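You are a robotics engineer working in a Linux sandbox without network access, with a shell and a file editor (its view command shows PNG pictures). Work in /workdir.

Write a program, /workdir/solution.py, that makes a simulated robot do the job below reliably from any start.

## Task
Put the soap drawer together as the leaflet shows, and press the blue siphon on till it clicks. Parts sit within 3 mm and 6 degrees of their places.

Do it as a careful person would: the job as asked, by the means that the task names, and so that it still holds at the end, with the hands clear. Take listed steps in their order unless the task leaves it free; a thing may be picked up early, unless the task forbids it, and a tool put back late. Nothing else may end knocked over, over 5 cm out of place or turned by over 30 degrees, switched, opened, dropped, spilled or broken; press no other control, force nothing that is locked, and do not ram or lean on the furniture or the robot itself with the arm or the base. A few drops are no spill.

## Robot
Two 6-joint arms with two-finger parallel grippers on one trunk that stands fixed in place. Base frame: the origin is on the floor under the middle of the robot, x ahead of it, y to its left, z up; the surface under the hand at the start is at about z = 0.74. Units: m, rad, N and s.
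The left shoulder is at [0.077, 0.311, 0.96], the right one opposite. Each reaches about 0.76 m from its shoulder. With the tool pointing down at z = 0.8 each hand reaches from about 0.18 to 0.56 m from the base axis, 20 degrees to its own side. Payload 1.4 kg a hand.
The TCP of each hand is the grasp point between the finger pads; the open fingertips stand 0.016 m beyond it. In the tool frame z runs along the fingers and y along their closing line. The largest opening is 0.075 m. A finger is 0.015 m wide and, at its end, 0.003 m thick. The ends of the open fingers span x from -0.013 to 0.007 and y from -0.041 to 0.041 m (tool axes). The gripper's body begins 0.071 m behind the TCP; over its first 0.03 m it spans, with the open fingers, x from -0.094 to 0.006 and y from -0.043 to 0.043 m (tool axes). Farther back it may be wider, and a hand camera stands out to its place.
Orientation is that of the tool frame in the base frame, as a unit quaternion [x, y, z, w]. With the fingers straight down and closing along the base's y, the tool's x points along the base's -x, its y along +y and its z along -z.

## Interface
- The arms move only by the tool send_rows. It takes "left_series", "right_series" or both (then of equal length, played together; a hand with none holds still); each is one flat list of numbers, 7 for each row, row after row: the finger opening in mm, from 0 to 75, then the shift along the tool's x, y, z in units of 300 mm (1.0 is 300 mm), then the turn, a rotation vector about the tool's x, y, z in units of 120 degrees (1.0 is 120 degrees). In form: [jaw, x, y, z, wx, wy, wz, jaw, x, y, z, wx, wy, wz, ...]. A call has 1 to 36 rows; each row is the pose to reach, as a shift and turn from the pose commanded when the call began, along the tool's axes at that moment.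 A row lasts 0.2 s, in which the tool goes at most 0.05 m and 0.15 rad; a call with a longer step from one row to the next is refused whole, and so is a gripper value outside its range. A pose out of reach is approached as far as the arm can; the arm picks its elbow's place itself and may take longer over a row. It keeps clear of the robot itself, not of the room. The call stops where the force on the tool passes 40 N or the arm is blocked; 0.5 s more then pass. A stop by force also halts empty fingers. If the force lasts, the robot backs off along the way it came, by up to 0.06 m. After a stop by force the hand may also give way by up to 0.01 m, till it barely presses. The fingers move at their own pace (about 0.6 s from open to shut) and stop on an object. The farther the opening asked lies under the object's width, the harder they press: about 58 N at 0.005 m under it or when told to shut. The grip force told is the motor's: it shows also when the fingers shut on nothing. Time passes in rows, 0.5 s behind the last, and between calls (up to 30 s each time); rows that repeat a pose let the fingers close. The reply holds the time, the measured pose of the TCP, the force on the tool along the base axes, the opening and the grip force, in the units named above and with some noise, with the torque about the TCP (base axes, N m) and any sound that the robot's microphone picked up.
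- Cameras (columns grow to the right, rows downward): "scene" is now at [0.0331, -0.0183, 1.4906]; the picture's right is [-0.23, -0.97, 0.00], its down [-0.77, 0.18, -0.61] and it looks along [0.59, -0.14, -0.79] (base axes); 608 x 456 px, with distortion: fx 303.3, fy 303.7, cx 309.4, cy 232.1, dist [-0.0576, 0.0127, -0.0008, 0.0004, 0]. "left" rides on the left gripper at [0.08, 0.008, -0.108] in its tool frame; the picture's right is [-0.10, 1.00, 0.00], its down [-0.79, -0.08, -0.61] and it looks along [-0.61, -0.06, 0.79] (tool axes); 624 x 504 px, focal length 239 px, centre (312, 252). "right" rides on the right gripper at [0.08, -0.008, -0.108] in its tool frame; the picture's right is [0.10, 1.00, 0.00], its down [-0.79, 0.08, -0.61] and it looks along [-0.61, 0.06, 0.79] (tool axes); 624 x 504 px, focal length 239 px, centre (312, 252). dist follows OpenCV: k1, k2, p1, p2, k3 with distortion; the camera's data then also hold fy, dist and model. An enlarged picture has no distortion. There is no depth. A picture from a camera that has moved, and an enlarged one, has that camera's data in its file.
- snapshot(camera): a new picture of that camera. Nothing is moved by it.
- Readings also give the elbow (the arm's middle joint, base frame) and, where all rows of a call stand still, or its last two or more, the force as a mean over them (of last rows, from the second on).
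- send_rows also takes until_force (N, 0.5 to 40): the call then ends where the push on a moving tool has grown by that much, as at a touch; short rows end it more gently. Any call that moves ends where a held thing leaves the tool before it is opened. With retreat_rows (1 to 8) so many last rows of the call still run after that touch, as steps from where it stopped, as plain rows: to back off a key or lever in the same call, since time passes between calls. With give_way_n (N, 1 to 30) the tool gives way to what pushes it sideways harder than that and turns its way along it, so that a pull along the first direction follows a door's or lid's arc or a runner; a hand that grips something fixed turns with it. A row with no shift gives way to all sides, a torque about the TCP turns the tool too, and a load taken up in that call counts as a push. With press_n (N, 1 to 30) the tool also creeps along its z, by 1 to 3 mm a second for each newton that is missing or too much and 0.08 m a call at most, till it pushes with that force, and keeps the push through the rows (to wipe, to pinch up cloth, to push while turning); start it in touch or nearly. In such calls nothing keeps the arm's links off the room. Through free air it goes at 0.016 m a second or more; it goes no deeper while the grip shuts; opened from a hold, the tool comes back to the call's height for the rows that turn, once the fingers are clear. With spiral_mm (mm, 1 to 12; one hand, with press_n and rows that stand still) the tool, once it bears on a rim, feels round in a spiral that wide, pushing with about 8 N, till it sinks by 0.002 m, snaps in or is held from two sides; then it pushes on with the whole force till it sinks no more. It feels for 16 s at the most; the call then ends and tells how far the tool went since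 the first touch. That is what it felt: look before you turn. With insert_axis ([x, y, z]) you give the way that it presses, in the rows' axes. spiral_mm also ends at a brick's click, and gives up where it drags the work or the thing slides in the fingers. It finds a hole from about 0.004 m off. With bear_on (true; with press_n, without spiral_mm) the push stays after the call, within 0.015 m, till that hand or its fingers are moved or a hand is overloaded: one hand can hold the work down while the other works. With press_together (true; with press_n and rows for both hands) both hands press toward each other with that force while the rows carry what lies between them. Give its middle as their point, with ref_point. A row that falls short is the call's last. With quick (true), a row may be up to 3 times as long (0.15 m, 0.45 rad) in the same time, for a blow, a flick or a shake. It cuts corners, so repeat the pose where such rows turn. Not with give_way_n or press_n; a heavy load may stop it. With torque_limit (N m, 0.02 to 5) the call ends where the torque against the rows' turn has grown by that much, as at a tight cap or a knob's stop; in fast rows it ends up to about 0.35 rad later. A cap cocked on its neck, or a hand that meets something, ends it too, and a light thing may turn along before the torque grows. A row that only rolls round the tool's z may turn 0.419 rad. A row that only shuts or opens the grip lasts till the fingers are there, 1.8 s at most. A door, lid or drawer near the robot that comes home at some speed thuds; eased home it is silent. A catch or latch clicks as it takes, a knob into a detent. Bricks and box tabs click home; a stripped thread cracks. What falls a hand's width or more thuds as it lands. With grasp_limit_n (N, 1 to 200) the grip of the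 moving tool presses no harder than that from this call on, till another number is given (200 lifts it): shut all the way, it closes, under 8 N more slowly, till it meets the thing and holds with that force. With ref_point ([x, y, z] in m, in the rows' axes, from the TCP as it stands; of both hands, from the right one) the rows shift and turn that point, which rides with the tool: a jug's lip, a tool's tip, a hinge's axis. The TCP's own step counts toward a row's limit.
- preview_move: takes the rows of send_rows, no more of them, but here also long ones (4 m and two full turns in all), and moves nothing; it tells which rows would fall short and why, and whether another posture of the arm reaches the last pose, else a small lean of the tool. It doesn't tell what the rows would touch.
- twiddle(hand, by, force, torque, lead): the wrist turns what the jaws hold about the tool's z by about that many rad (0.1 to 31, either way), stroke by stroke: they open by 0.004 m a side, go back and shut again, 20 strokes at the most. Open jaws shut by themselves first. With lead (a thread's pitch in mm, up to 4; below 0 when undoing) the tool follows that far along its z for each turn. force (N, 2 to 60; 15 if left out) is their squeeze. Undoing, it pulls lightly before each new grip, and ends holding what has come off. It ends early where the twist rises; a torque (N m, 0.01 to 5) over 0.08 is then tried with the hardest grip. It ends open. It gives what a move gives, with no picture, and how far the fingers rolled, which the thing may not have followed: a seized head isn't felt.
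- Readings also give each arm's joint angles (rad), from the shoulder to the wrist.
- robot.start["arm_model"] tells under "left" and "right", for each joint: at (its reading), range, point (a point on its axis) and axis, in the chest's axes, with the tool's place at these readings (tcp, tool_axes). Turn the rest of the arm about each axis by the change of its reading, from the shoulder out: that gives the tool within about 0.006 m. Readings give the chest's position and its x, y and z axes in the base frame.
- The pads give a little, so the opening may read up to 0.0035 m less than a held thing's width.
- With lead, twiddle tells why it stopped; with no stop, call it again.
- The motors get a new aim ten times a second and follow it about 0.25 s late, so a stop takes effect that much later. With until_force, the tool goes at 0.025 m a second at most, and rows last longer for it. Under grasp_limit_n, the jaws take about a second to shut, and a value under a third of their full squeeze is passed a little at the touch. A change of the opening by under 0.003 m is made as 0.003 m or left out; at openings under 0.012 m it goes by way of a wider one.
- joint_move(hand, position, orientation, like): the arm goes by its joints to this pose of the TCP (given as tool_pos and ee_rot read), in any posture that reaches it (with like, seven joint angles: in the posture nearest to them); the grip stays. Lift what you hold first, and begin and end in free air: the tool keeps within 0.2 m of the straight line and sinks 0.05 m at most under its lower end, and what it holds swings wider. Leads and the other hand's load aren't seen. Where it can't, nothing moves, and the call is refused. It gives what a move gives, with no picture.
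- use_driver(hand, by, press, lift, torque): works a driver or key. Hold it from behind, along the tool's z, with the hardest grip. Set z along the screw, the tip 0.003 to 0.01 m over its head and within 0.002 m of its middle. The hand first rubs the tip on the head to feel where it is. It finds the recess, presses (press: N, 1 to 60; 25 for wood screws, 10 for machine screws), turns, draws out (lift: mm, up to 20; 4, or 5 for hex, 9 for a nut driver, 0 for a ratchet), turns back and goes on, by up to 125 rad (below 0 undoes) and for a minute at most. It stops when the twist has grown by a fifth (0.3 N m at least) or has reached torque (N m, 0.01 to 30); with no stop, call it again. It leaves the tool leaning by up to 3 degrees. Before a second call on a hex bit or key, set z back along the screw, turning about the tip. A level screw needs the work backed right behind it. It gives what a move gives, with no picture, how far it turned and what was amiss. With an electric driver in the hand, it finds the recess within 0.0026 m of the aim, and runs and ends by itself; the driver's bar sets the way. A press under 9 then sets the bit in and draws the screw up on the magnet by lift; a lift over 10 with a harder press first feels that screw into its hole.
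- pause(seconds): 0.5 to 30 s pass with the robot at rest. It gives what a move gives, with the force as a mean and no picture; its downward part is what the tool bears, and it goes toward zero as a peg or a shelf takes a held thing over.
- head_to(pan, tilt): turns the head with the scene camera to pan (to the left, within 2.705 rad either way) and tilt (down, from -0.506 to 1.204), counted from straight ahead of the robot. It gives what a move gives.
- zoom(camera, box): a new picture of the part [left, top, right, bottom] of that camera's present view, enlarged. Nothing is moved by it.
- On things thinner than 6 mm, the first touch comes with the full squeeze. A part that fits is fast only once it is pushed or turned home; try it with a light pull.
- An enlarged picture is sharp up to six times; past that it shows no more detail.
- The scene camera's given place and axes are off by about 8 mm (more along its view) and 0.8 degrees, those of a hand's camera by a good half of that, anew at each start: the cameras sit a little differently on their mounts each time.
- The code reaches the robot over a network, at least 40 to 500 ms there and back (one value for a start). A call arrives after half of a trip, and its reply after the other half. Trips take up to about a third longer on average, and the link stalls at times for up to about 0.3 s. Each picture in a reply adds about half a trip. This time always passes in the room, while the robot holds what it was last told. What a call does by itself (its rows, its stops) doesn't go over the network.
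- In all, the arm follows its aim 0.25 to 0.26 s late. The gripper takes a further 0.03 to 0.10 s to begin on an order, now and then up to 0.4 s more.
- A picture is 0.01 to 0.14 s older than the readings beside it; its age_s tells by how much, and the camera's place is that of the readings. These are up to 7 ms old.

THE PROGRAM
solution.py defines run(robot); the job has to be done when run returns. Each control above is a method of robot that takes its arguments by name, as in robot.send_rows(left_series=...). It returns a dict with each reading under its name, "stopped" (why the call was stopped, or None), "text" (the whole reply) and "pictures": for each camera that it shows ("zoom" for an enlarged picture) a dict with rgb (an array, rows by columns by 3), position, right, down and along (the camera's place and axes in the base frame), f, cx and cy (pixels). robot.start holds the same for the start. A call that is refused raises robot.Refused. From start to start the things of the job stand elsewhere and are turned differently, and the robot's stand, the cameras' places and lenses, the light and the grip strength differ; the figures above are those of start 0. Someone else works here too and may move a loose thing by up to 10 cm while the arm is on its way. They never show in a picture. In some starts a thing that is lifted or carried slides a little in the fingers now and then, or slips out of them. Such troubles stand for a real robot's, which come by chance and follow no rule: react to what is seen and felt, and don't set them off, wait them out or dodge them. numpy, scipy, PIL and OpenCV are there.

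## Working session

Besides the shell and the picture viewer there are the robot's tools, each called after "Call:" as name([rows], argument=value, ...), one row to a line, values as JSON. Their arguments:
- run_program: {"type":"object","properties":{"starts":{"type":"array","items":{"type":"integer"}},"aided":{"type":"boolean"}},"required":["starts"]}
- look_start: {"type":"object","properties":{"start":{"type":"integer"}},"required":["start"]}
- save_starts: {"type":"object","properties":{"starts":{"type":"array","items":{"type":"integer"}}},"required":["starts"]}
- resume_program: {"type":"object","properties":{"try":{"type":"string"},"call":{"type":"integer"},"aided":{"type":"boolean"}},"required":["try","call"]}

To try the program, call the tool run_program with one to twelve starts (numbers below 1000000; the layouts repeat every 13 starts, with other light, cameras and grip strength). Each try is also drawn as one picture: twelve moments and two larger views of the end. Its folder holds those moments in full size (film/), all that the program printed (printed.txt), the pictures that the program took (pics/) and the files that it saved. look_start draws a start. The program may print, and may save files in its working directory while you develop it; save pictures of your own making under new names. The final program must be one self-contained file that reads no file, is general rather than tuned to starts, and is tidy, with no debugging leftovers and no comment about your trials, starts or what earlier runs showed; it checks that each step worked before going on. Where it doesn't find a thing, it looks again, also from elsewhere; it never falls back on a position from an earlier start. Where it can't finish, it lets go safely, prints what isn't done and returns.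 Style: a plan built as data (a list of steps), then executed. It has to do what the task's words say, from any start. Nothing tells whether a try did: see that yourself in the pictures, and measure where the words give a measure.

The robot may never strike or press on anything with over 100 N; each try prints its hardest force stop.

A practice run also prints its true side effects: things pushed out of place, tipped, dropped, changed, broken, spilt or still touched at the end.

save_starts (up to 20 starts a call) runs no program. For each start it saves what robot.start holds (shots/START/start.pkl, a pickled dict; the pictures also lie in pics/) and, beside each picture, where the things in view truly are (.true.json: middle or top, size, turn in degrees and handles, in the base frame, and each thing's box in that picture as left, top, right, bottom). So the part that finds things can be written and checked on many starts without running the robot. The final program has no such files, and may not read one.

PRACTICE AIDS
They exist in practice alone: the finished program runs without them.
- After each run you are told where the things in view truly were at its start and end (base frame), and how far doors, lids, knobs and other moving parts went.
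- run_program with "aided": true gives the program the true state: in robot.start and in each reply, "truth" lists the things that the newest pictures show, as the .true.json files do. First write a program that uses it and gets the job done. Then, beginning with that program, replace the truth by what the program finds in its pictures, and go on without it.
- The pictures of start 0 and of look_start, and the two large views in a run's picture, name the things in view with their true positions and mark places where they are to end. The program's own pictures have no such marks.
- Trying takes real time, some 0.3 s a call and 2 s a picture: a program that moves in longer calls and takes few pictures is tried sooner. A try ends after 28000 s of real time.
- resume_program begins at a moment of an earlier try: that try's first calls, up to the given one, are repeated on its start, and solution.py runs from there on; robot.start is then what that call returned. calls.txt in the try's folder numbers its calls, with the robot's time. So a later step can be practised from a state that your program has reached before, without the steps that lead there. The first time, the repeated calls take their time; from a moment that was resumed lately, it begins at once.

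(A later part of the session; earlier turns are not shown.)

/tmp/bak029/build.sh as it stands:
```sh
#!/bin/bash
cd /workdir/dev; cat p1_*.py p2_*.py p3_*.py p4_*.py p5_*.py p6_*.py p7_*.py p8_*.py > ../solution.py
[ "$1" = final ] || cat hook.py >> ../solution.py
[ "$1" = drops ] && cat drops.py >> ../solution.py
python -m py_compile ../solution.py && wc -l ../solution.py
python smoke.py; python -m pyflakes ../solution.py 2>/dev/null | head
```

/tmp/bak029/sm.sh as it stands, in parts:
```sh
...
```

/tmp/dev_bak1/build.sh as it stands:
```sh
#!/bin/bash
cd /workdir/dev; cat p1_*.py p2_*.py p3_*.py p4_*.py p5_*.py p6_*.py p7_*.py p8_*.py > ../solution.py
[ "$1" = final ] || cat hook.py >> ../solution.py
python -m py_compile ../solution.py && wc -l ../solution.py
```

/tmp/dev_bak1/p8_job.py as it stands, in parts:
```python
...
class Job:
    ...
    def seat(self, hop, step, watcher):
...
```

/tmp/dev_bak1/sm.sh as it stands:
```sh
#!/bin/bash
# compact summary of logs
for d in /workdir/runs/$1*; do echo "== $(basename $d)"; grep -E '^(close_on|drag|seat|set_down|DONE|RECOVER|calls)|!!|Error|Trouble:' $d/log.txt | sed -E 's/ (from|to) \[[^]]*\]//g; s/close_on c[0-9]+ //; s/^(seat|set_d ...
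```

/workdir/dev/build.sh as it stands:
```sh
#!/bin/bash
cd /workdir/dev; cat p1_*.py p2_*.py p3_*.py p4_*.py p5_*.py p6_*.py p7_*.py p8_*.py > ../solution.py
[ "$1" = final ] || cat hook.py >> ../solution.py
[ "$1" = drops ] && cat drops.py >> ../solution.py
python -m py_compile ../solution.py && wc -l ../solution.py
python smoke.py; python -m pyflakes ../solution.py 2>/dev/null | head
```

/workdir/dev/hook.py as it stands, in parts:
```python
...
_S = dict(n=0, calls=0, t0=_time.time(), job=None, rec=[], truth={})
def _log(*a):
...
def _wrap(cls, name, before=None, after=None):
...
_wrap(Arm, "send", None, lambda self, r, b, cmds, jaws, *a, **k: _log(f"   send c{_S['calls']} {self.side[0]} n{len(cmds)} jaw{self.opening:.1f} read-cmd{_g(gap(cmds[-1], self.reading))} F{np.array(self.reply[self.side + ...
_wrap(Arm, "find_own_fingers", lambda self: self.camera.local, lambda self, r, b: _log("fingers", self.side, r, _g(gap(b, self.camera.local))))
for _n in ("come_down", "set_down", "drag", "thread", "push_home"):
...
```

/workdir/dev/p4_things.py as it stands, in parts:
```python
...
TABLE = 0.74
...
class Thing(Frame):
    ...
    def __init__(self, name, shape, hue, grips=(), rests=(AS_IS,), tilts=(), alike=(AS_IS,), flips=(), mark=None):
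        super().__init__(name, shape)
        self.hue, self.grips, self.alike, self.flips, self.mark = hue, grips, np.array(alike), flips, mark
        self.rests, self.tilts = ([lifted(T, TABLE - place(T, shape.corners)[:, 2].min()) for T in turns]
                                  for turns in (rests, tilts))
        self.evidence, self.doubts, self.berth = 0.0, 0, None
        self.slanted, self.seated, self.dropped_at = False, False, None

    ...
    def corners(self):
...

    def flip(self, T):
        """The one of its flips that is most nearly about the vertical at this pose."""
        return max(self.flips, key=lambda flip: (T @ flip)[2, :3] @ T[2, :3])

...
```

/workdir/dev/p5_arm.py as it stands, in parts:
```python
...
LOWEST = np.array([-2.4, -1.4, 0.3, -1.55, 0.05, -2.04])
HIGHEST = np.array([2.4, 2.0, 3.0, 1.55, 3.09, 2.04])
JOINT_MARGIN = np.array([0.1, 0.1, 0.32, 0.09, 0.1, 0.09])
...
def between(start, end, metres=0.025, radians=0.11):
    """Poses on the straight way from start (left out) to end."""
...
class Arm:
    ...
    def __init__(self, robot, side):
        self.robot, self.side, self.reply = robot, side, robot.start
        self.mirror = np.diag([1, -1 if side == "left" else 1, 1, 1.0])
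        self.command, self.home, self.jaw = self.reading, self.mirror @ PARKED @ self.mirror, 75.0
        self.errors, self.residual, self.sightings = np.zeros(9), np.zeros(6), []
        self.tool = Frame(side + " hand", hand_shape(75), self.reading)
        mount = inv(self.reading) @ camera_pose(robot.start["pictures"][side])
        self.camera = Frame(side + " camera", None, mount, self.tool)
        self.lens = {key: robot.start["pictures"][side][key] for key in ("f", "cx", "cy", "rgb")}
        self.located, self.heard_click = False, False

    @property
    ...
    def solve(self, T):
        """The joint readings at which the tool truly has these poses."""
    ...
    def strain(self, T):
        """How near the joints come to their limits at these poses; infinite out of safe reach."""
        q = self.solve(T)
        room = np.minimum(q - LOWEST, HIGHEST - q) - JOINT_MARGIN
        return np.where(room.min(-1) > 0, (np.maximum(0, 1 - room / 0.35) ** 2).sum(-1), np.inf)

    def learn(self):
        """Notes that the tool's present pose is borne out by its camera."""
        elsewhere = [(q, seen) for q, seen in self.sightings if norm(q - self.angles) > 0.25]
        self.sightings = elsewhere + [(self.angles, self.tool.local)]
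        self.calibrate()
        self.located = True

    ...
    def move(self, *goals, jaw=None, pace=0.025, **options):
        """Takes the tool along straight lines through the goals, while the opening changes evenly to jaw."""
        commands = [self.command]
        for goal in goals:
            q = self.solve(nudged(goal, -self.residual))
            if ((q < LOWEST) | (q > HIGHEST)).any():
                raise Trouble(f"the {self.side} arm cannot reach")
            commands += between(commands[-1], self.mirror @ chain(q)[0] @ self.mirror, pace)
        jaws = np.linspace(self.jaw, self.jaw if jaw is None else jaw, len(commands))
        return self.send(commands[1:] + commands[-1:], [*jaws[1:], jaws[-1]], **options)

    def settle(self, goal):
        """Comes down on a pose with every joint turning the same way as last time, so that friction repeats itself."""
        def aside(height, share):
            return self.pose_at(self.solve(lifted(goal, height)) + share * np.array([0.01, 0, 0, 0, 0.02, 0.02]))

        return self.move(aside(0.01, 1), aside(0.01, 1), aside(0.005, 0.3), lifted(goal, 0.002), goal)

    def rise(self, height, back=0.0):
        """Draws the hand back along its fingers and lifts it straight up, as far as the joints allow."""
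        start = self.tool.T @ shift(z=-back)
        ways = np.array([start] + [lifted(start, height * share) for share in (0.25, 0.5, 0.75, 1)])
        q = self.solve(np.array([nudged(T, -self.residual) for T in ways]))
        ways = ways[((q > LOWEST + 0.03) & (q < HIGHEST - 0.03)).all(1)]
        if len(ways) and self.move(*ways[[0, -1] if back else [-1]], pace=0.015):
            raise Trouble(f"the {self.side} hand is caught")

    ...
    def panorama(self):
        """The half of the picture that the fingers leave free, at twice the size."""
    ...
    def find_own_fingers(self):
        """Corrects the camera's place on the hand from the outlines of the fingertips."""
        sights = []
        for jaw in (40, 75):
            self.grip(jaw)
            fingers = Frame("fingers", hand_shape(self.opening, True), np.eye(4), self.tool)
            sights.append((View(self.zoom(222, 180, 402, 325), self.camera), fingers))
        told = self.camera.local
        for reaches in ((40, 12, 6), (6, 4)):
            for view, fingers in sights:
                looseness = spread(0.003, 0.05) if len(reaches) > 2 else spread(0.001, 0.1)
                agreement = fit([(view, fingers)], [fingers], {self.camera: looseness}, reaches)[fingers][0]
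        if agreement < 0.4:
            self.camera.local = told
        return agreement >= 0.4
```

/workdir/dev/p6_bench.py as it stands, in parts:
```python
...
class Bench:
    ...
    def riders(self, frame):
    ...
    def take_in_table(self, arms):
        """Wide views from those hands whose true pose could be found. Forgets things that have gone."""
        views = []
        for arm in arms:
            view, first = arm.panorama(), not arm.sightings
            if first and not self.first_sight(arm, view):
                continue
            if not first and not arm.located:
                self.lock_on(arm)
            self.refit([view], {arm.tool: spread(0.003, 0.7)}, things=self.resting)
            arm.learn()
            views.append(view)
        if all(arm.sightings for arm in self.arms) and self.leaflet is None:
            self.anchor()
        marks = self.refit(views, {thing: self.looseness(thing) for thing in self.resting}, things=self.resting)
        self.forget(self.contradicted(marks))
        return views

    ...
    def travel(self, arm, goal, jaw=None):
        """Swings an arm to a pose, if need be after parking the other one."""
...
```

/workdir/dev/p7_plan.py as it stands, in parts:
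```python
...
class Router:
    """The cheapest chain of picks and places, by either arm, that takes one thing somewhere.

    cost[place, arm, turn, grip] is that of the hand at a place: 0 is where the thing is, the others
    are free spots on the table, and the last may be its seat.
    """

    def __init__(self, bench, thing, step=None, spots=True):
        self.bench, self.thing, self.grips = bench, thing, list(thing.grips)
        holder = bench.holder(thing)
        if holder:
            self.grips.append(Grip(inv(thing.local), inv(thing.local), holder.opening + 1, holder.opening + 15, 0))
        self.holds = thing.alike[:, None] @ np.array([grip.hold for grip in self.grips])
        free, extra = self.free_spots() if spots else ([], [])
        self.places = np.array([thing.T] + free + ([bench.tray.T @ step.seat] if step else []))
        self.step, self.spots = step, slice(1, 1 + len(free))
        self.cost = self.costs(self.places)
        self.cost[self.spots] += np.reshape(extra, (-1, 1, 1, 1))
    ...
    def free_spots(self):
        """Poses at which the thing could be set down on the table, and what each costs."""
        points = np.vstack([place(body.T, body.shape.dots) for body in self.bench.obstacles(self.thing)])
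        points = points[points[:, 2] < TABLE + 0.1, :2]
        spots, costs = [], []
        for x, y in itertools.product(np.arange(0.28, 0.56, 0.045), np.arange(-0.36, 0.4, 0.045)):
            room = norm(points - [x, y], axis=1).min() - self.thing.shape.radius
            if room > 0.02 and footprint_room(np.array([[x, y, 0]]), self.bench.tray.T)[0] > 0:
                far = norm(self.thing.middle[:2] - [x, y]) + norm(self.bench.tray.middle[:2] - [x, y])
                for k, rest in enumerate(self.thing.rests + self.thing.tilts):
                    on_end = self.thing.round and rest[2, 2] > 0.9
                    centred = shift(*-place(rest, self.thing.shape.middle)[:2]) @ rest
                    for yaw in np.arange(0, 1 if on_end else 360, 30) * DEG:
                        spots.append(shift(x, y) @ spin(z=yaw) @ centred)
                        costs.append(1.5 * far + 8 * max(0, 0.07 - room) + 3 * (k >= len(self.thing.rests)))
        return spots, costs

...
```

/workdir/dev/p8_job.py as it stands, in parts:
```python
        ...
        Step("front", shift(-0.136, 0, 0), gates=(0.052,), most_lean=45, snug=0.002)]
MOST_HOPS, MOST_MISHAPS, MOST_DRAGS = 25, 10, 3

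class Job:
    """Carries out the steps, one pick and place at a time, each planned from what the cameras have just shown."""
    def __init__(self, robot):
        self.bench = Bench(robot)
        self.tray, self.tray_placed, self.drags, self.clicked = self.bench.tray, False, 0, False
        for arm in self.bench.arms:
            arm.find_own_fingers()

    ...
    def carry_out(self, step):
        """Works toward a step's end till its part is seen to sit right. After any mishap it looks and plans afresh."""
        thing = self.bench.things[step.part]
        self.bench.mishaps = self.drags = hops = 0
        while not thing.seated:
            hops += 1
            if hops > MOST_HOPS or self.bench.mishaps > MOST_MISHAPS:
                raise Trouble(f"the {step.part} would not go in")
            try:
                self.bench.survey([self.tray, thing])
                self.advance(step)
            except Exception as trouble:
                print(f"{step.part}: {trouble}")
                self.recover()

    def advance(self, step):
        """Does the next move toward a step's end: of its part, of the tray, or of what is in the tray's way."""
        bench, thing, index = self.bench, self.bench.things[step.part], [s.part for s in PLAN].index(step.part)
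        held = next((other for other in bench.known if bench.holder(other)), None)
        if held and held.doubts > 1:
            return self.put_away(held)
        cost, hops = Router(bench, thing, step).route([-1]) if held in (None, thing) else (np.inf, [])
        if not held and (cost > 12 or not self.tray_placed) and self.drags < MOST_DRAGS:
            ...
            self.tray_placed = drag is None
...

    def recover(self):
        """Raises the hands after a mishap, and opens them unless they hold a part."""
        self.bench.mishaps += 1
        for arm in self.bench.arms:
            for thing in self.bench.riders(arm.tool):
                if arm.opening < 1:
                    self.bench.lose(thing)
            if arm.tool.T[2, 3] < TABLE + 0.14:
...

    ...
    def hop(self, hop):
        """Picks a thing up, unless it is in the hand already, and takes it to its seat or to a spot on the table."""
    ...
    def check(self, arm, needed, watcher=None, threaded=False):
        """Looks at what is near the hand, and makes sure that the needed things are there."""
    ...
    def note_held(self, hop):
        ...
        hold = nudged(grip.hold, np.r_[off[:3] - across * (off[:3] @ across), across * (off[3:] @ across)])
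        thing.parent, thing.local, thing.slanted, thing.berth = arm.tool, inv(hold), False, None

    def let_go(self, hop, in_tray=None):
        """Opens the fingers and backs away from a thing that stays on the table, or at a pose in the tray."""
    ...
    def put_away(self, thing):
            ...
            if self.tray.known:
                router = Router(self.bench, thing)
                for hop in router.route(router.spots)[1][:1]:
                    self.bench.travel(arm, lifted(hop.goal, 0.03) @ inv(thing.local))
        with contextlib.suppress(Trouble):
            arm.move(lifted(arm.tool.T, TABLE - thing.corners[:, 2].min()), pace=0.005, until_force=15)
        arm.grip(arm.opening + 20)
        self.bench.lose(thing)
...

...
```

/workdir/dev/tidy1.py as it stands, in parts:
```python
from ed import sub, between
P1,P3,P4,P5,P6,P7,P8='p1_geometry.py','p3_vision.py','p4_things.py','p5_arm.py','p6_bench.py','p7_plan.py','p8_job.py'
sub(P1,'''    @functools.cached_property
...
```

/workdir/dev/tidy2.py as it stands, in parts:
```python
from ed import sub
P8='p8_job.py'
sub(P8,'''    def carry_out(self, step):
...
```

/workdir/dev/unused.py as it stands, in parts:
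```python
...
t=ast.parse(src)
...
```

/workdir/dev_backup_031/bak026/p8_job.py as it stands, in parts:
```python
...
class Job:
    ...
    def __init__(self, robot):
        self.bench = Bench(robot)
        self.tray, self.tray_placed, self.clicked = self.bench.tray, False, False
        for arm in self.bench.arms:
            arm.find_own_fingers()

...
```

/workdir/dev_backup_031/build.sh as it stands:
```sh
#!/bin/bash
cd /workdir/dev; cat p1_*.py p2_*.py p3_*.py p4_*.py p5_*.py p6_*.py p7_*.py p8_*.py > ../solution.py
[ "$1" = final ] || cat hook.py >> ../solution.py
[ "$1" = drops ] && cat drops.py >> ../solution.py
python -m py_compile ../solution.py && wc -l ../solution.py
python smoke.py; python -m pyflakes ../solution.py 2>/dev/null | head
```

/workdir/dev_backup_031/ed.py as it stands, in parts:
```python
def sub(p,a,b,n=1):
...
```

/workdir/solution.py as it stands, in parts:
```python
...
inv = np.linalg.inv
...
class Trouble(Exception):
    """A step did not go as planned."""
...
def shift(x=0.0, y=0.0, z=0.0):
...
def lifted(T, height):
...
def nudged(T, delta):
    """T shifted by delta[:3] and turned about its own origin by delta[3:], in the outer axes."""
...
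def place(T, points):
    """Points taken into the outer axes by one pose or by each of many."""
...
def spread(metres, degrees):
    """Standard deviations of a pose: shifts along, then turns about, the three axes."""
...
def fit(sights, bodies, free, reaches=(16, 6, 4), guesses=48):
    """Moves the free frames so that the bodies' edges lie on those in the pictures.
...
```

```bash
cd /workdir/dev; cat > fix1.py <<'E'
from ed import sub, between
P4,P5,P6,P7,P8='p4_things.py','p5_arm.py','p6_bench.py','p7_plan.py','p8_job.py'
between(P5,'''        told = self.camera.local
''',None,'''        told, tries = self.camera.local, []
        for closer in (0, 0.01, -0.01, 0.02, -0.02):
            self.camera.local = told @ shift(z=closer)
            for reaches, looseness in (((40, 12, 6), spread(0.003, 0.05)), ((6, 4), spread(0.001, 0.1))):
                marks = [fit([(view, fingers)], [fingers], {self.camera: looseness}, reaches)[fingers][0]
                         for view, fingers in sights]
            tries.append((np.mean(marks), self.camera.local))
            if tries[-1][0] > 0.75:
                break
        agreement, found = max(tries, key=lambda t: t[0])
        self.camera_checked = agreement > 0.5
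        self.camera.local = found if self.camera_checked else told
''')
sub(P5,'''        self.located, self.heard_click = False, False
''','''        self.camera_checked, self.located, self.heard_click = False, False, False
        self.margins = JOINT_MARGIN
''')
sub(P5,'''        room = np.minimum(q - LOWEST, HIGHEST - q) - JOINT_MARGIN
''','''        room = np.minimum(q - LOWEST, HIGHEST - q) - self.margins
''')
sub(P5,'''    def learn(self):
''','''    def room_at(self, T):
        """How far each joint would be from its limits if the tool were steered to a pose near the present one."""
        q = self.solve(nudged(T, -self.residual))
        return np.minimum(q - LOWEST, HIGHEST - q)

    def learn(self):
''')
sub(P5,'''            q = self.solve(nudged(goal, -self.residual))
            if ((q < LOWEST) | (q > HIGHEST)).any():
                raise Trouble(f"the {self.side} arm cannot reach")
''','''            if self.room_at(goal).min() < 0:
                self.margins = self.margins + 0.05 * (self.room_at(goal) < 0)
                raise Trouble(f"the {self.side} arm cannot reach")
            q = self.solve(nudged(goal, -self.residual))
''')
sub(P5,'''        return self.move(aside(0.01, 1), aside(0.01, 1), aside(0.005, 0.3), lifted(goal, 0.002), goal)
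''','''        way = aside(0.01, 1), aside(0.01, 1), aside(0.005, 0.3), lifted(goal, 0.002)
        return self.move(*(T for T in way if self.room_at(T).min() > 0), goal)
''')
sub(P5,'''        ways = np.array([start] + [lifted(start, height * share) for share in (0.25, 0.5, 0.75, 1)])
        q = self.solve(np.array([nudged(T, -self.residual) for T in ways]))
        ways = ways[((q > LOWEST + 0.03) & (q < HIGHEST - 0.03)).all(1)]
        if len(ways) and self.move(*ways[[0, -1] if back else [-1]], pace=0.015):
''','''        way = [lifted(start, z) for z in np.linspace(0, height, 5)]
        way = [T for T in way if self.room_at(T).min() > 0.03]
        if way and self.move(*(way[:1] if back else []), way[-1], pace=0.015):
''')
sub(P6,'''            view, first = arm.panorama(), not arm.sightings
''','''            first = not arm.sightings
            if first and not arm.camera_checked:
                arm.find_own_fingers()
            view = arm.panorama()
''')
sub(P4,'''        self.rests, self.tilts = ([lifted(T, TABLE - place(T, shape.corners)[:, 2].min()) for T in turns]
                                  for turns in (rests, tilts))
''','''        self.rests, self.tilts = [self.grounded(T) for T in rests], [self.grounded(T) for T in tilts]
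''')
sub(P4,'''    def flip(self, T):
''','''    def grounded(self, T):
        """A pose raised or lowered till the thing just touches the table."""
        return lifted(T, TABLE - place(T, self.shape.corners)[:, 2].min())

    def flip(self, T):
''')
sub(P7,'''    are free spots on the table, and the last may be its seat.
    """

    def __init__(self, bench, thing, step=None, spots=True):
        self.bench, self.thing, self.grips = bench, thing, list(thing.grips)
''','''    are free spots on the table, and the last may be its seat. any_way_up: it may be let go tilted as it is now.
    """

    def __init__(self, bench, thing, step=None, spots=True, any_way_up=False):
        self.bench, self.thing, self.grips = bench, thing, list(thing.grips)
        self.ways_up = thing.rests + thing.tilts + ([thing.grounded(thing.T)] if any_way_up else [])
''')
sub(P7,"enumerate(self.thing.rests + self.thing.tilts)","enumerate(self.ways_up)")
sub(P8,"router = Router(self.bench, thing)\n                for hop","router = Router(self.bench, thing, any_way_up=True)\n                for hop")
sub(P8,'''            arm.move(lifted(arm.tool.T, TABLE - thing.corners[:, 2].min()), pace=0.005, until_force=15)
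''','''            arm.move(thing.grounded(thing.T) @ inv(thing.local), pace=0.005, until_force=15)
''')
sub(P8,"MOST_HOPS, MOST_MISHAPS, MOST_DRAGS = 25, 10, 3","MOST_HOPS, MOST_MISHAPS, MOST_DRAGS, MOST_FUMBLES = 30, 14, 3, 3")
sub(P8,'''        self.tray, self.tray_placed, self.drags, self.clicked = self.bench.tray, False, 0, False
''','''        self.tray, self.tray_placed, self.clicked = self.bench.tray, False, False
        self.drags = self.fumbles = 0
''')
sub(P8,'''        self.bench.mishaps = self.drags = hops = 0
''','''        self.bench.mishaps = self.drags = hops = 0
        for arm in self.bench.arms:
            arm.margins = JOINT_MARGIN
''')
sub(P8,'''        if held and held.doubts > 1:
''','''        if held and (held.doubts > 1 or self.fumbles > MOST_FUMBLES):
''')
sub(P8,'''        self.bench.mishaps += 1
        for arm in self.bench.arms:
            for thing in self.bench.riders(arm.tool):
''','''        self.bench.mishaps += 1
        self.fumbles += 1
        for arm in self.bench.arms:
            for thing in self.bench.riders(arm.tool):
''')
sub(P8,'''        thing.parent, thing.local, thing.slanted, thing.berth = arm.tool, inv(hold), False, None
''','''        thing.parent, thing.local, thing.slanted, thing.berth = arm.tool, inv(hold), False, None
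        self.fumbles = 0
''')
sub('hook.py','_log("fingers", self.side, r, ','_log("fingers", self.side, self.camera_checked, ')
E
python fix1.py; awk 'length>120 {print FILENAME":"FNR": "length}' p[1-8]_*.py; python unused.py; cat drops.py
cat > stubborn.py <<'E'


# ======== dev: the first grip of one part never threads
import zlib as _z
_thread0 = Job.thread
def _thread(self, hop, seat, watcher):
    if "victim" not in _S:
        _S["victim"] = ["gauge", "divider", "siphon", "cover", "front", "gauge"][_z.crc32(hop.arm.robot.start["pictures"]["left"]["rgb"].tobytes()) % 6]
        _log("VICTIM", _S["victim"])
    if hop.thing.name == _S["victim"] and _S.setdefault("fails", 0) < 4:
        _S["fails"] += 1
        self.bench.travel(hop.arm, self.tray.T @ shift(0, 0, hop.step.gates[0] + 0.022) @ seat @ inv(hop.thing.local))
        self.check(hop.arm, [hop.thing, self.tray], watcher)
        raise Trouble("x")
    return _thread0(self, hop, seat, watcher)
Job.thread = _thread
_wrap(Job, "put_away", lambda self, t: _log("close_on c0 t0 PUT_AWAY", t.name))
E
sed -i 's/^\[ "$1" = drops \].*/&\n[ "$1" = stubborn ] \&\& cat stubborn.py >> ..\/solution.py/' build.sh; ./build.sh stubborn
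```

```text
unused global run


# ======== practice only: let each part fall once during a carry, and go on after a failed step
_rng = np.random.default_rng()
_fell = set()
_DROP = dict(gauge=.8, divider=.8, siphon=.5, cover=.6, front=.9)
_swing, _send = Arm.swing, Arm.send
def _swing2(self, path, jaw=None):
    held = _S["job"].bench.riders(self.tool) if _S["job"] else []
    self._drop = bool(held) and held[0].name not in _fell and len(path) > 1 and _rng.random() < _DROP[held[0].name]
    if self._drop: _fell.add(held[0].name)
    return _swing(self, path, jaw)
def _send2(self, commands, jaws, *a, **k):
    if getattr(self, "_drop", False):
        self._drop = False
        n = int(_rng.integers(min(2, len(commands) - 1), len(commands)))
        commands = (list(commands) + [commands[-1]] * 3)[:n + 3]
        _send(self, commands, [0] * n + [self.opening + 6] * 3)
        _log("   !! forced drop row", n)
        self.grip(0)
        raise Trouble("it slipped")
    return _send(self, commands, jaws, *a, **k)
Arm.swing, Arm.send = _swing2, _send2
_carry = Job.carry_out
def _carry2(self, step):
    try: _carry(self, step)
    except Trouble as e:
        _log("FAILED", step.part, e); self.bench.things[step.part].hue = self.bench.things[step.part].hue
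        if step.part == "siphon": PLAN.remove(next(s for s in PLAN if s.part == "cover"))
Job.carry_out = _carry2
MOST_MISHAPS = 7
_print = print
print = lambda *a, **k: _print(*a, **k) if k or str(a[0]).startswith("EXC") else None
2227 ../solution.py
smoke ok
```

Call:
run_program(starts=[142,149,150,151,152,153])

```text
start 142: the program ran to its end; ended at 570 s after 478 calls; force stops 0; side effects: none; picture: runs/033_start142/film.png
truly, at the start (base frame, m): soap drawer tray middle [0.439, 0.01, 0.767], turned 43.0 degrees; liquid gauge middle [0.452, -0.221, 0.785], turned -54.0 degrees; drawer divider middle [0.488, -0.27, 0.785], turned -54.0 degrees; softener cover middle [0.258, 0.237, 0.752], turned -127.0 degrees; drawer front middle [0.574, 0.31, 0.779], turned 101.0 degrees; siphon middle [0.409, -0.366, 0.749], turned -26.0 degrees; slotted block middle [0.469, -0.244, 0.753], turned -54.0 degrees
truly, at the end (base frame, m): soap drawer tray middle [0.396, -0.039, 0.767], turned 30.0 degrees; liquid gauge middle [0.429, 0.014, 0.781], turned -150.0 degrees; drawer divider middle [0.414, -0.062, 0.781], turned 30.0 degrees; softener cover middle [0.362, -0.092, 0.798], turned 30.0 degrees; drawer front middle [0.286, -0.102, 0.78], turned 30.0 degrees; siphon middle [0.38, -0.082, 0.781], turned -64.0 degrees; slotted block middle [0.47, -0.245, 0.753], turned -54.0 degrees
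siphon: the siphon is the other way round
siphon: the siphon is the other way round
front: x
front: x
front: x
front: x

start 149: the program ran to its end; ended at 720 s after 572 calls; force stops 0; side effects: none; picture: runs/033_start149/film.png
truly, at the start (base frame, m): soap drawer tray middle [0.458, -0.087, 0.767], turned 164.0 degrees; liquid gauge middle [0.457, -0.29, 0.785], turned -83.0 degrees; drawer divider middle [0.464, -0.35, 0.785], turned -83.0 degrees; softener cover middle [0.449, 0.218, 0.752], turned 112.0 degrees; drawer front middle [0.6, 0.121, 0.779], turned -152.0 degrees; siphon middle [0.613, -0.34, 0.749], turned -45.0 degrees; slotted block middle [0.46, -0.319, 0.753], turned -83.0 degrees
truly, at the end (base frame, m): soap drawer tray middle [0.444, 0.01, 0.767], turned -148.0 degrees; liquid gauge middle [0.415, -0.044, 0.781], turned 32.0 degrees; drawer divider middle [0.426, 0.033, 0.781], turned -148.0 degrees; softener cover middle [0.478, 0.065, 0.798], turned -148.0 degrees; drawer front middle [0.553, 0.077, 0.78], turned -148.0 degrees; siphon middle [0.459, 0.054, 0.781], turned 51.0 degrees; slotted block middle [0.46, -0.319, 0.753], turned -83.0 degrees
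gauge: x
gauge: x
gauge: x
gauge: x
front: it slipped out of the left hand

start 150: the program ran to its end; ended at 476 s after 397 calls; force stops 0; side effects: none; picture: runs/033_start150/film.png
truly, at the start (base frame, m): soap drawer tray middle [0.606, -0.003, 0.767], turned -127.0 degrees; liquid gauge middle [0.406, -0.197, 0.785], turned -63.0 degrees; drawer divider middle [0.433, -0.251, 0.785], turned -63.0 degrees; softener cover middle [0.357, 0.236, 0.752], turned 39.0 degrees; drawer front middle [0.432, 0.088, 0.779], turned 168.0 degrees; siphon middle [0.585, -0.313, 0.749], turned 166.0 degrees; slotted block middle [0.418, -0.223, 0.753], turned -63.0 degrees
truly, at the end (base frame, m): soap drawer tray middle [0.363, -0.007, 0.767], turned -121.0 degrees; liquid gauge middle [0.36, -0.068, 0.781], turned -121.0 degrees; drawer divider middle [0.336, 0.005, 0.781], turned -121.0 degrees; softener cover middle [0.367, 0.058, 0.798], turned -121.0 degrees; drawer front middle [0.429, 0.102, 0.78], turned -121.0 degrees; siphon middle [0.356, 0.039, 0.781], turned 103.0 degrees; slotted block middle [0.418, -0.223, 0.753], turned -63.0 degrees
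front: x
front: x
front: x
front: x

start 151: the program ran to its end; ended at 885 s after 517 calls; force stops 0; side effects: none; picture: runs/033_start151/film.png
truly, at the start (base frame, m): soap drawer tray middle [0.49, 0.127, 0.767], turned -86.0 degrees; liquid gauge middle [0.457, -0.083, 0.785], turned -92.0 degrees; drawer divider middle [0.455, -0.143, 0.785], turned -92.0 degrees; softener cover middle [0.333, 0.365, 0.752], turned 157.0 degrees; drawer front middle [0.624, 0.036, 0.779], turned 19.0 degrees; siphon middle [0.318, 0.124, 0.749], turned 133.0 degrees; slotted block middle [0.456, -0.112, 0.753], turned -92.0 degrees
truly, at the end (base frame, m): soap drawer tray middle [0.491, 0.127, 0.767], turned -86.0 degrees; liquid gauge middle [0.525, 0.075, 0.781], turned -86.0 degrees; drawer divider middle [0.463, 0.121, 0.781], turned -86.0 degrees; softener cover middle [0.458, 0.181, 0.798], turned -86.0 degrees; drawer front middle [0.482, 0.254, 0.78], turned -86.0 degrees; siphon middle [0.46, 0.16, 0.781], turned 93.0 degrees
siphon: it slipped out of the left hand
cover: x
cover: x
cover: x
cover: x
front: it slipped out of the left hand

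start 152: the program ran to its end; ended at 488 s after 385 calls; force stops 0; side effects: none; picture: runs/033_start152/film.png
truly, at the start (base frame, m): soap drawer tray middle [0.42, -0.024, 0.767], turned -131.0 degrees; liquid gauge middle [0.447, -0.244, 0.785], turned -52.0 degrees; drawer divider middle [0.485, -0.291, 0.785], turned -52.0 degrees; softener cover middle [0.422, 0.175, 0.752], turned 174.0 degrees; drawer front middle [0.631, 0.287, 0.779], turned 94.0 degrees; siphon middle [0.681, -0.123, 0.749], turned 157.0 degrees; slotted block middle [0.465, -0.266, 0.753], turned -52.0 degrees
truly, at the end (base frame, m): soap drawer tray middle [0.42, -0.024, 0.767], turned -131.0 degrees; liquid gauge middle [0.406, -0.084, 0.781], turned -131.0 degrees; drawer divider middle [0.396, -0.008, 0.781], turned 49.0 degrees; softener cover middle [0.436, 0.037, 0.798], turned -131.0 degrees; drawer front middle [0.504, 0.071, 0.78], turned -131.0 degrees; siphon middle [0.422, 0.022, 0.781], turned -107.0 degrees; slotted block middle [0.466, -0.267, 0.753], turned -52.0 degrees
siphon: x
siphon: x
siphon: x
siphon: x

start 153: the program ran to its end; ended at 514 s after 450 calls; force stops 0; side effects: none; picture: runs/033_start153/film.png
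truly, at the start (base frame, m): soap drawer tray middle [0.599, -0.033, 0.767], turned 68.0 degrees; liquid gauge middle [0.422, -0.277, 0.785], turned -112.0 degrees; drawer divider middle [0.4, -0.333, 0.785], turned -112.0 degrees; softener cover middle [0.411, -0.003, 0.752], turned -61.0 degrees; drawer front middle [0.543, 0.212, 0.779], turned 53.0 degrees; siphon middle [0.649, -0.245, 0.749], turned -23.0 degrees; slotted block middle [0.412, -0.303, 0.753], turned -112.0 degrees
truly, at the end (base frame, m): soap drawer tray middle [0.413, -0.047, 0.767], turned 32.0 degrees; liquid gauge middle [0.444, 0.006, 0.781], turned -148.0 degrees; drawer divider middle [0.432, -0.07, 0.781], turned -148.0 degrees; softener cover middle [0.381, -0.102, 0.798], turned 32.0 degrees; drawer front middle [0.305, -0.115, 0.78], turned 32.0 degrees; siphon middle [0.398, -0.091, 0.781], turned -81.0 degrees; slotted block middle [0.412, -0.303, 0.753], turned -112.0 degrees
siphon: x
siphon: x
siphon: x
siphon: x
```

```bash
cd /workdir/dev; ./sm.sh 033 | cut -c1-900; grep -h '^fingers' /workdir/runs/033*/log.txt | awk '{print $3}' | sort | uniq -c; grep -l Traceback /workdir/runs/03[23]*/log.txt; wc -l ../solution.py; tail -3 ../solution.py | cut -c1-120
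```

```text
== 033_start142
drag;tray/l:0>0 w3;gauge/r:2>0 w3 tray;OK-ga;divider/r:10>10 w3 tray;OK-di;siphon/r:0>0 w18;2x R:siphon is the other way round;siphon/r:34>55 w18;siphon/r:0>0 w18 tray;OK-si;cover/l:9>10 w6 tray;OK-co;front/l:20>19 w14 tray;4x R:x;PUT_AWAY front;@ [365,181,779] up[0,0,1.0] #113;front/l:0>0 w14 tray;OK-fr;calls 478 real 702 cpu 132;
== 033_start149
drag;tray/r:0>0 w3;gauge/r:2>0 w3 tray;4x R:x;PUT_AWAY gauge;@ [314,54,741] up[-1.0,0,0] #24;gauge/l:0>0 w54;gauge/r:44>44 w50;drag;tray/l:0>0 w3;gauge/l:20>19 w24;gauge/l:44>44 w24 tray;OK-ga;divider/r:2>0 w3 tray;OK-di;siphon/r:30>29 w18;siphon/l:44>45 w18;siphon/l:0>0 w18 tray;OK-si;cover/l:20>19 w6 tray;OK-co;front/l:30>29 w14 tray;SLIP;@ [602,122,779] up[0,0,1.0] #129;front/l:30>30 w14 tray;OK-fr;calls 572 real 762 cpu 153;
== 033_start150
front/l:19>20 w14;drag;tray/r:24>25 w3;gauge/r:2>0 w3 tray;OK-ga;divider/r:0>0 w3 tray;OK-di;siphon/r:33>55 w18;siphon/r:0>0 w18 tray;OK-si;cover/l:0>0 w6 tray;OK-co;front/l:19>20 w14 tray;4x R:x;PUT_AWAY front;@ [507,230,779] up[0,0,1.0] #93;front/l:10>10 w14 tray;OK-fr;calls 397 real 593 cpu 111;
== 033_start151
gauge/l:30>30 w3 tray;OK-ga;divider/r:40>40 w3 tray;OK-di;siphon/l:0>0 w18;SLIP;@ [328,133,749] up[-1.0,0,0] #34;siphon/l:40>50 w18;siphon/l:0>0 w18 tray;OK-si;cover/l:10>10 w6 tray;4x R:x;PUT_AWAY cover;@ [282,132,752] up[0,0,1.0] #72;cover/l:10>9 w6 tray;OK-co;front/l:50>50 w14;front/l:0>0 w14 tray;SLIP;@ [276,68,751] up[1.0,0,0] #103;front/r:0>0 w15;front/r:49>39 w15;front/l:0>0 w14 tray;OK-fr;calls 517 real 793 cpu 131;
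== 033_start152
gauge/r:2>0 w3 tray;OK-ga;divider/r:2>0 w3 tray;OK-di;siphon/r:44>45 w18;siphon/r:0>0 w18 tray;4x R:x;PUT_AWAY siphon;@ [282,89,773] up[0,0,-1.0] slant #53;siphon/r:0>0 w18 SLANT tray;OK-si;cover/l:0>0 w6 tray;OK-co;front/l:29>29 w14;front/l:19>19 w14 tray;OK-fr;calls 385 real 605 cpu 104;
== 033_start153
cover/l:0>0 w6;drag;tray/r:24>24 w3;gauge/r:1>0 w3 tray;OK-ga;divider/r:2>0 w3 tray;OK-di;siphon/r:30>29 w18;siphon/r:28>61 w18;siphon/r:0>0 w18 tray;4x R:x;PUT_AWAY siphon;@ [506,-135,773] up[0,0,-1.0] slant #77;siphon/r:0>0 w18 SLANT tray;OK-si;cover/r:9>10 w6 tray;OK-co;front/l:9>10 w14 tray;OK-fr;calls 450 real 578 cpu 117;
     12 True
2227 ../solution.py
    return _thread0(self, hop, seat, watcher)
Job.thread = _thread
_wrap(Job, "put_away", lambda self, t: _log("close_on c0 t0 PUT_AWAY", t.name))
```

```bash
cd /workdir/dev; ./build.sh final; grep -nE 'open\(|pickle|_log|imwrite|imread|truth|TODO|debug|start [0-9]' ../solution.py; grep -n '#' ../solution.py | grep -v -- '-----' | cut -c1-150; tail -14 ../solution.py; md5sum ../solution.py; cp ../solution.py /workdir/dev/final_a.py
```

```text
2129 ../solution.py
smoke ok
315:# Differences of hue count for more than differences of brightness, which shadows also make.
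460:# take and hold are tool poses in a thing's axes: where the open hand comes down, and where it is once it has shut.
461:# Between the two, the hand is sent lower by press, to bring the fingertips to the table, and then on, level, by slide.
1058:# One result of a search. poses: those of the other frames that were free to move.
1533:# seat: the part's pose in the tray. gates: heights above it at which the part has to thread in.
1534:# snug: how far it is nudged along the tray's x on the way through, toward a wall that guides it.
1537:# One pick and place. goal: the thing's pose at its end. step: the seat that this is, if it isn't on the table.
1982:            # The fingertips have caught the channel on its back.
        arm.move(home, touching=True)


def run(robot):
    job = Job(robot)
    try:
        for step in PLAN:
            job.carry_out(step)
    except Trouble as trouble:
        print(trouble)
    job.finish()
    for step in PLAN:
        if not job.bench.things[step.part].seated:
            print(f"not done: the {step.part} is not in its place")
97ed9af99730f4d1eda34ce9ccac6512  ../solution.py
```

Call:
run_program(starts=[200,201,202,203,204,205,206,207,208,209,210,211])

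```text
start 200: the program ran to its end; ended at 440 s after 388 calls; force stops 0; side effects: none; picture: runs/034_start200/film.png
truly, at the start (base frame, m): soap drawer tray middle [0.644, 0.073, 0.767], turned -116.0 degrees; liquid gauge middle [0.548, -0.144, 0.785], turned -103.0 degrees; drawer divider middle [0.535, -0.203, 0.785], turned -103.0 degrees; softener cover middle [0.493, 0.388, 0.752], turned -12.0 degrees; drawer front middle [0.452, 0.232, 0.779], turned 22.0 degrees; siphon middle [0.404, -0.129, 0.749], turned 0.0 degrees; slotted block middle [0.542, -0.172, 0.753], turned -103.0 degrees
truly, at the end (base frame, m): soap drawer tray middle [0.401, 0.035, 0.767], turned -46.0 degrees; liquid gauge middle [0.459, 0.017, 0.781], turned -46.0 degrees; drawer divider middle [0.383, 0.012, 0.781], turned -45.0 degrees; softener cover middle [0.34, 0.056, 0.798], turned -45.0 degrees; drawer front middle [0.312, 0.127, 0.78], turned -46.0 degrees; siphon middle [0.355, 0.04, 0.781], turned 131.0 degrees

start 201: the program ran to its end; ended at 415 s after 356 calls; force stops 0; side effects: none; picture: runs/034_start201/film.png
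truly, at the start (base frame, m): soap drawer tray middle [0.458, -0.087, 0.767], turned 164.0 degrees; liquid gauge middle [0.457, -0.29, 0.785], turned -83.0 degrees; drawer divider middle [0.464, -0.35, 0.785], turned -83.0 degrees; softener cover middle [0.449, 0.218, 0.752], turned 112.0 degrees; drawer front middle [0.6, 0.121, 0.779], turned -152.0 degrees; siphon middle [0.613, -0.34, 0.749], turned -45.0 degrees; slotted block middle [0.46, -0.319, 0.753], turned -83.0 degrees
truly, at the end (base frame, m): soap drawer tray middle [0.409, -0.08, 0.767], turned -124.0 degrees; liquid gauge middle [0.403, -0.141, 0.781], turned -124.0 degrees; drawer divider middle [0.382, -0.066, 0.781], turned -124.0 degrees; softener cover middle [0.418, -0.016, 0.798], turned -124.0 degrees; drawer front middle [0.481, 0.025, 0.78], turned -124.0 degrees; siphon middle [0.405, -0.034, 0.781], turned 65.0 degrees; slotted block middle [0.46, -0.319, 0.753], turned -84.0 degrees
siphon: the siphon is the other way round

start 202: the program ran to its end; ended at 415 s after 352 calls; force stops 0; side effects: none; picture: runs/034_start202/film.png
truly, at the start (base frame, m): soap drawer tray middle [0.606, -0.003, 0.767], turned -127.0 degrees; liquid gauge middle [0.406, -0.197, 0.785], turned -63.0 degrees; drawer divider middle [0.433, -0.251, 0.785], turned -63.0 degrees; softener cover middle [0.357, 0.236, 0.752], turned 39.0 degrees; drawer front middle [0.432, 0.088, 0.779], turned 168.0 degrees; siphon middle [0.585, -0.313, 0.749], turned 166.0 degrees; slotted block middle [0.418, -0.223, 0.753], turned -63.0 degrees
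truly, at the end (base frame, m): soap drawer tray middle [0.411, 0.046, 0.767], turned -122.0 degrees; liquid gauge middle [0.408, -0.015, 0.781], turned -122.0 degrees; drawer divider middle [0.385, 0.058, 0.781], turned 58.0 degrees; softener cover middle [0.417, 0.11, 0.798], turned -122.0 degrees; drawer front middle [0.479, 0.154, 0.78], turned -122.0 degrees; siphon middle [0.405, 0.092, 0.781], turned -32.0 degrees; slotted block middle [0.419, -0.223, 0.753], turned -63.0 degrees
gauge: the tray is not where it was

start 203: the program ran to its end; ended at 515 s after 336 calls; force stops 0; side effects: none; picture: runs/034_start203/film.png
truly, at the start (base frame, m): soap drawer tray middle [0.49, 0.127, 0.767], turned -86.0 degrees; liquid gauge middle [0.457, -0.083, 0.785], turned -92.0 degrees; drawer divider middle [0.455, -0.143, 0.785], turned -92.0 degrees; softener cover middle [0.333, 0.365, 0.752], turned 157.0 degrees; drawer front middle [0.624, 0.036, 0.779], turned 19.0 degrees; siphon middle [0.318, 0.124, 0.749], turned 133.0 degrees; slotted block middle [0.456, -0.112, 0.753], turned -92.0 degrees
truly, at the end (base frame, m): soap drawer tray middle [0.492, 0.127, 0.767], turned -85.0 degrees; liquid gauge middle [0.526, 0.075, 0.781], turned -86.0 degrees; drawer divider middle [0.464, 0.121, 0.781], turned -85.0 degrees; softener cover middle [0.459, 0.18, 0.798], turned -86.0 degrees; drawer front middle [0.481, 0.254, 0.78], turned -85.0 degrees; siphon middle [0.46, 0.16, 0.781], turned 39.0 degrees

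start 204: the program ran to its end; ended at 410 s after 351 calls; force stops 0; side effects: none; picture: runs/034_start204/film.png
truly, at the start (base frame, m): soap drawer tray middle [0.42, -0.024, 0.767], turned -131.0 degrees; liquid gauge middle [0.447, -0.244, 0.785], turned -52.0 degrees; drawer divider middle [0.485, -0.291, 0.785], turned -52.0 degrees; softener cover middle [0.422, 0.175, 0.752], turned 174.0 degrees; drawer front middle [0.631, 0.287, 0.779], turned 94.0 degrees; siphon middle [0.681, -0.123, 0.749], turned 157.0 degrees; slotted block middle [0.465, -0.266, 0.753], turned -52.0 degrees
truly, at the end (base frame, m): soap drawer tray middle [0.421, -0.025, 0.767], turned -131.0 degrees; liquid gauge middle [0.408, -0.085, 0.781], turned -131.0 degrees; drawer divider middle [0.397, -0.009, 0.781], turned 49.0 degrees; softener cover middle [0.437, 0.038, 0.798], turned -131.0 degrees; drawer front middle [0.506, 0.07, 0.78], turned -131.0 degrees; siphon middle [0.423, 0.021, 0.781], turned -71.0 degrees; slotted block middle [0.465, -0.266, 0.753], turned -52.0 degrees
cover: the cover is not where it was
front: it slipped out of the left hand

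start 205: the program ran to its end; ended at 484 s after 387 calls; force stops 0; side effects: none; picture: runs/034_start205/film.png
truly, at the start (base frame, m): soap drawer tray middle [0.599, -0.033, 0.767], turned 68.0 degrees; liquid gauge middle [0.422, -0.277, 0.785], turned -112.0 degrees; drawer divider middle [0.4, -0.333, 0.785], turned -112.0 degrees; softener cover middle [0.411, -0.003, 0.752], turned -61.0 degrees; drawer front middle [0.543, 0.212, 0.779], turned 53.0 degrees; siphon middle [0.649, -0.245, 0.749], turned -23.0 degrees; slotted block middle [0.412, -0.303, 0.753], turned -112.0 degrees
truly, at the end (base frame, m): soap drawer tray middle [0.404, -0.05, 0.767], turned 31.0 degrees; liquid gauge middle [0.435, 0.003, 0.781], turned -149.0 degrees; drawer divider middle [0.422, -0.073, 0.781], turned -149.0 degrees; softener cover middle [0.37, -0.104, 0.798], turned 31.0 degrees; drawer front middle [0.295, -0.116, 0.78], turned 31.0 degrees; siphon middle [0.388, -0.094, 0.781], turned -146.0 degrees; slotted block middle [0.411, -0.304, 0.753], turned -112.0 degrees
gauge: the tray is the other way round

start 206: the program ran to its end; ended at 436 s after 343 calls; force stops 0; side effects: none; picture: runs/034_start206/film.png
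truly, at the start (base frame, m): soap drawer tray middle [0.633, 0.101, 0.767], turned -78.0 degrees; liquid gauge middle [0.53, -0.188, 0.785], turned -117.0 degrees; drawer divider middle [0.502, -0.242, 0.785], turned -117.0 degrees; softener cover middle [0.47, 0.247, 0.752], turned -127.0 degrees; drawer front middle [0.433, 0.083, 0.779], turned -59.0 degrees; siphon middle [0.431, -0.047, 0.749], turned 179.0 degrees; slotted block middle [0.517, -0.214, 0.753], turned -117.0 degrees
truly, at the end (base frame, m): soap drawer tray middle [0.444, 0.007, 0.767], turned -103.0 degrees; liquid gauge middle [0.46, -0.052, 0.781], turned -103.0 degrees; drawer divider middle [0.414, 0.01, 0.781], turned -103.0 degrees; softener cover middle [0.429, 0.069, 0.798], turned -103.0 degrees; drawer front middle [0.473, 0.131, 0.78], turned -103.0 degrees; siphon middle [0.424, 0.048, 0.781], turned 136.0 degrees; slotted block middle [0.516, -0.214, 0.753], turned -116.0 degrees

start 207: the program ran to its end; ended at 459 s after 365 calls; force stops 0; side effects: none; picture: runs/034_start207/film.png
truly, at the start (base frame, m): soap drawer tray middle [0.439, 0.01, 0.767], turned 43.0 degrees; liquid gauge middle [0.452, -0.221, 0.785], turned -54.0 degrees; drawer divider middle [0.488, -0.27, 0.785], turned -54.0 degrees; softener cover middle [0.258, 0.237, 0.752], turned -127.0 degrees; drawer front middle [0.574, 0.31, 0.779], turned 101.0 degrees; siphon middle [0.409, -0.366, 0.749], turned -26.0 degrees; slotted block middle [0.469, -0.244, 0.753], turned -54.0 degrees
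truly, at the end (base frame, m): soap drawer tray middle [0.393, -0.04, 0.767], turned 29.0 degrees; liquid gauge middle [0.426, 0.012, 0.781], turned -151.0 degrees; drawer divider middle [0.411, -0.064, 0.781], turned 29.0 degrees; softener cover middle [0.358, -0.094, 0.798], turned 29.0 degrees; drawer front middle [0.282, -0.102, 0.78], turned 29.0 degrees; siphon middle [0.376, -0.083, 0.781], turned -64.0 degrees; slotted block middle [0.47, -0.245, 0.753], turned -54.0 degrees
siphon: the siphon is the other way round
siphon: the siphon is the other way round

start 208: the program ran to its end; ended at 416 s after 291 calls; force stops 0; side effects: none; picture: runs/034_start208/film.png
truly, at the start (base frame, m): soap drawer tray middle [0.547, 0.024, 0.767], turned 6.0 degrees; liquid gauge middle [0.497, -0.138, 0.785], turned -105.0 degrees; drawer divider middle [0.482, -0.197, 0.785], turned -105.0 degrees; softener cover middle [0.56, 0.213, 0.752], turned -48.0 degrees; drawer front middle [0.448, 0.189, 0.779], turned 1.0 degrees; siphon middle [0.371, -0.315, 0.749], turned 98.0 degrees; slotted block middle [0.49, -0.166, 0.753], turned -105.0 degrees
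truly, at the end (base frame, m): soap drawer tray middle [0.4, 0.004, 0.767], turned 0.0 degrees; liquid gauge middle [0.454, 0.035, 0.781], turned 0.0 degrees; drawer divider middle [0.404, -0.025, 0.781], turned 0.0 degrees; softener cover middle [0.343, -0.025, 0.798], turned 0.0 degrees; drawer front middle [0.272, 0.003, 0.78], turned 0.0 degrees; siphon middle [0.364, -0.025, 0.781], turned -106.0 degrees; slotted block middle [0.49, -0.167, 0.753], turned -104.0 degrees

start 209: the program ran to its end; ended at 404 s after 330 calls; force stops 0; side effects: none; picture: runs/034_start209/film.png
truly, at the start (base frame, m): soap drawer tray middle [0.482, -0.038, 0.767], turned 158.0 degrees; liquid gauge middle [0.535, -0.213, 0.785], turned -113.0 degrees; drawer divider middle [0.511, -0.269, 0.785], turned -113.0 degrees; softener cover middle [0.488, 0.288, 0.752], turned 137.0 degrees; drawer front middle [0.725, 0.198, 0.779], turned 4.0 degrees; siphon middle [0.631, 0.125, 0.749], turned 93.0 degrees; slotted block middle [0.524, -0.24, 0.753], turned -113.0 degrees
truly, at the end (base frame, m): soap drawer tray middle [0.404, 0.005, 0.767], turned -120.0 degrees; liquid gauge middle [0.402, -0.056, 0.781], turned -120.0 degrees; drawer divider middle [0.377, 0.017, 0.781], turned -120.0 degrees; softener cover middle [0.408, 0.069, 0.798], turned -120.0 degrees; drawer front middle [0.469, 0.115, 0.78], turned -120.0 degrees; siphon middle [0.397, 0.051, 0.781], turned 18.0 degrees; slotted block middle [0.525, -0.239, 0.753], turned -115.0 degrees

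start 210: the program ran to its end; ended at 426 s after 360 calls; force stops 0; side effects: none; picture: runs/034_start210/film.png
truly, at the start (base frame, m): soap drawer tray middle [0.471, -0.019, 0.767], turned -168.0 degrees; drawer divider middle [0.481, -0.303, 0.785], turned -108.0 degrees; softener cover middle [0.508, 0.193, 0.752], turned 99.0 degrees; drawer front middle [0.638, 0.162, 0.779], turned -133.0 degrees; siphon middle [0.635, -0.165, 0.749], turned 35.0 degrees; slotted block middle [0.49, -0.273, 0.753], turned -108.0 degrees
truly, at the end (base frame, m): soap drawer tray middle [0.413, 0.009, 0.767], turned -164.0 degrees; liquid gauge middle [0.369, -0.034, 0.781], turned 16.0 degrees; drawer divider middle [0.401, 0.036, 0.781], turned 16.0 degrees; softener cover middle [0.46, 0.054, 0.798], turned -164.0 degrees; drawer front middle [0.535, 0.044, 0.78], turned -164.0 degrees; siphon middle [0.439, 0.047, 0.781], turned 10.0 degrees; slotted block middle [0.49, -0.273, 0.753], turned -108.0 degrees
siphon: the siphon is the other way round

start 211: the program ran to its end; ended at 642 s after 405 calls; force stops 0; side effects: none; picture: runs/034_start211/film.png
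truly, at the start (base frame, m): soap drawer tray middle [0.388, -0.025, 0.767], turned 2.0 degrees; liquid gauge middle [0.558, -0.199, 0.785], turned -56.0 degrees; drawer divider middle [0.591, -0.249, 0.785], turned -56.0 degrees; softener cover middle [0.477, 0.161, 0.752], turned -1.0 degrees; drawer front middle [0.53, 0.313, 0.779], turned 64.0 degrees; siphon middle [0.494, -0.344, 0.749], turned -136.0 degrees; slotted block middle [0.574, -0.223, 0.753], turned -56.0 degrees
truly, at the end (base frame, m): soap drawer tray middle [0.393, -0.023, 0.767], turned 2.0 degrees; liquid gauge middle [0.446, 0.009, 0.781], turned 2.0 degrees; drawer divider middle [0.399, -0.052, 0.781], turned -178.0 degrees; softener cover middle [0.337, -0.054, 0.798], turned 2.0 degrees; drawer front middle [0.266, -0.028, 0.78], turned 2.0 degrees; siphon middle [0.358, -0.054, 0.781], turned 44.0 degrees; slotted block middle [0.574, -0.224, 0.753], turned -56.0 degrees
divider: it slipped out of the right hand
divider: the divider is not where it was
siphon: the siphon is not where it was
siphon: the siphon is the other way round
```

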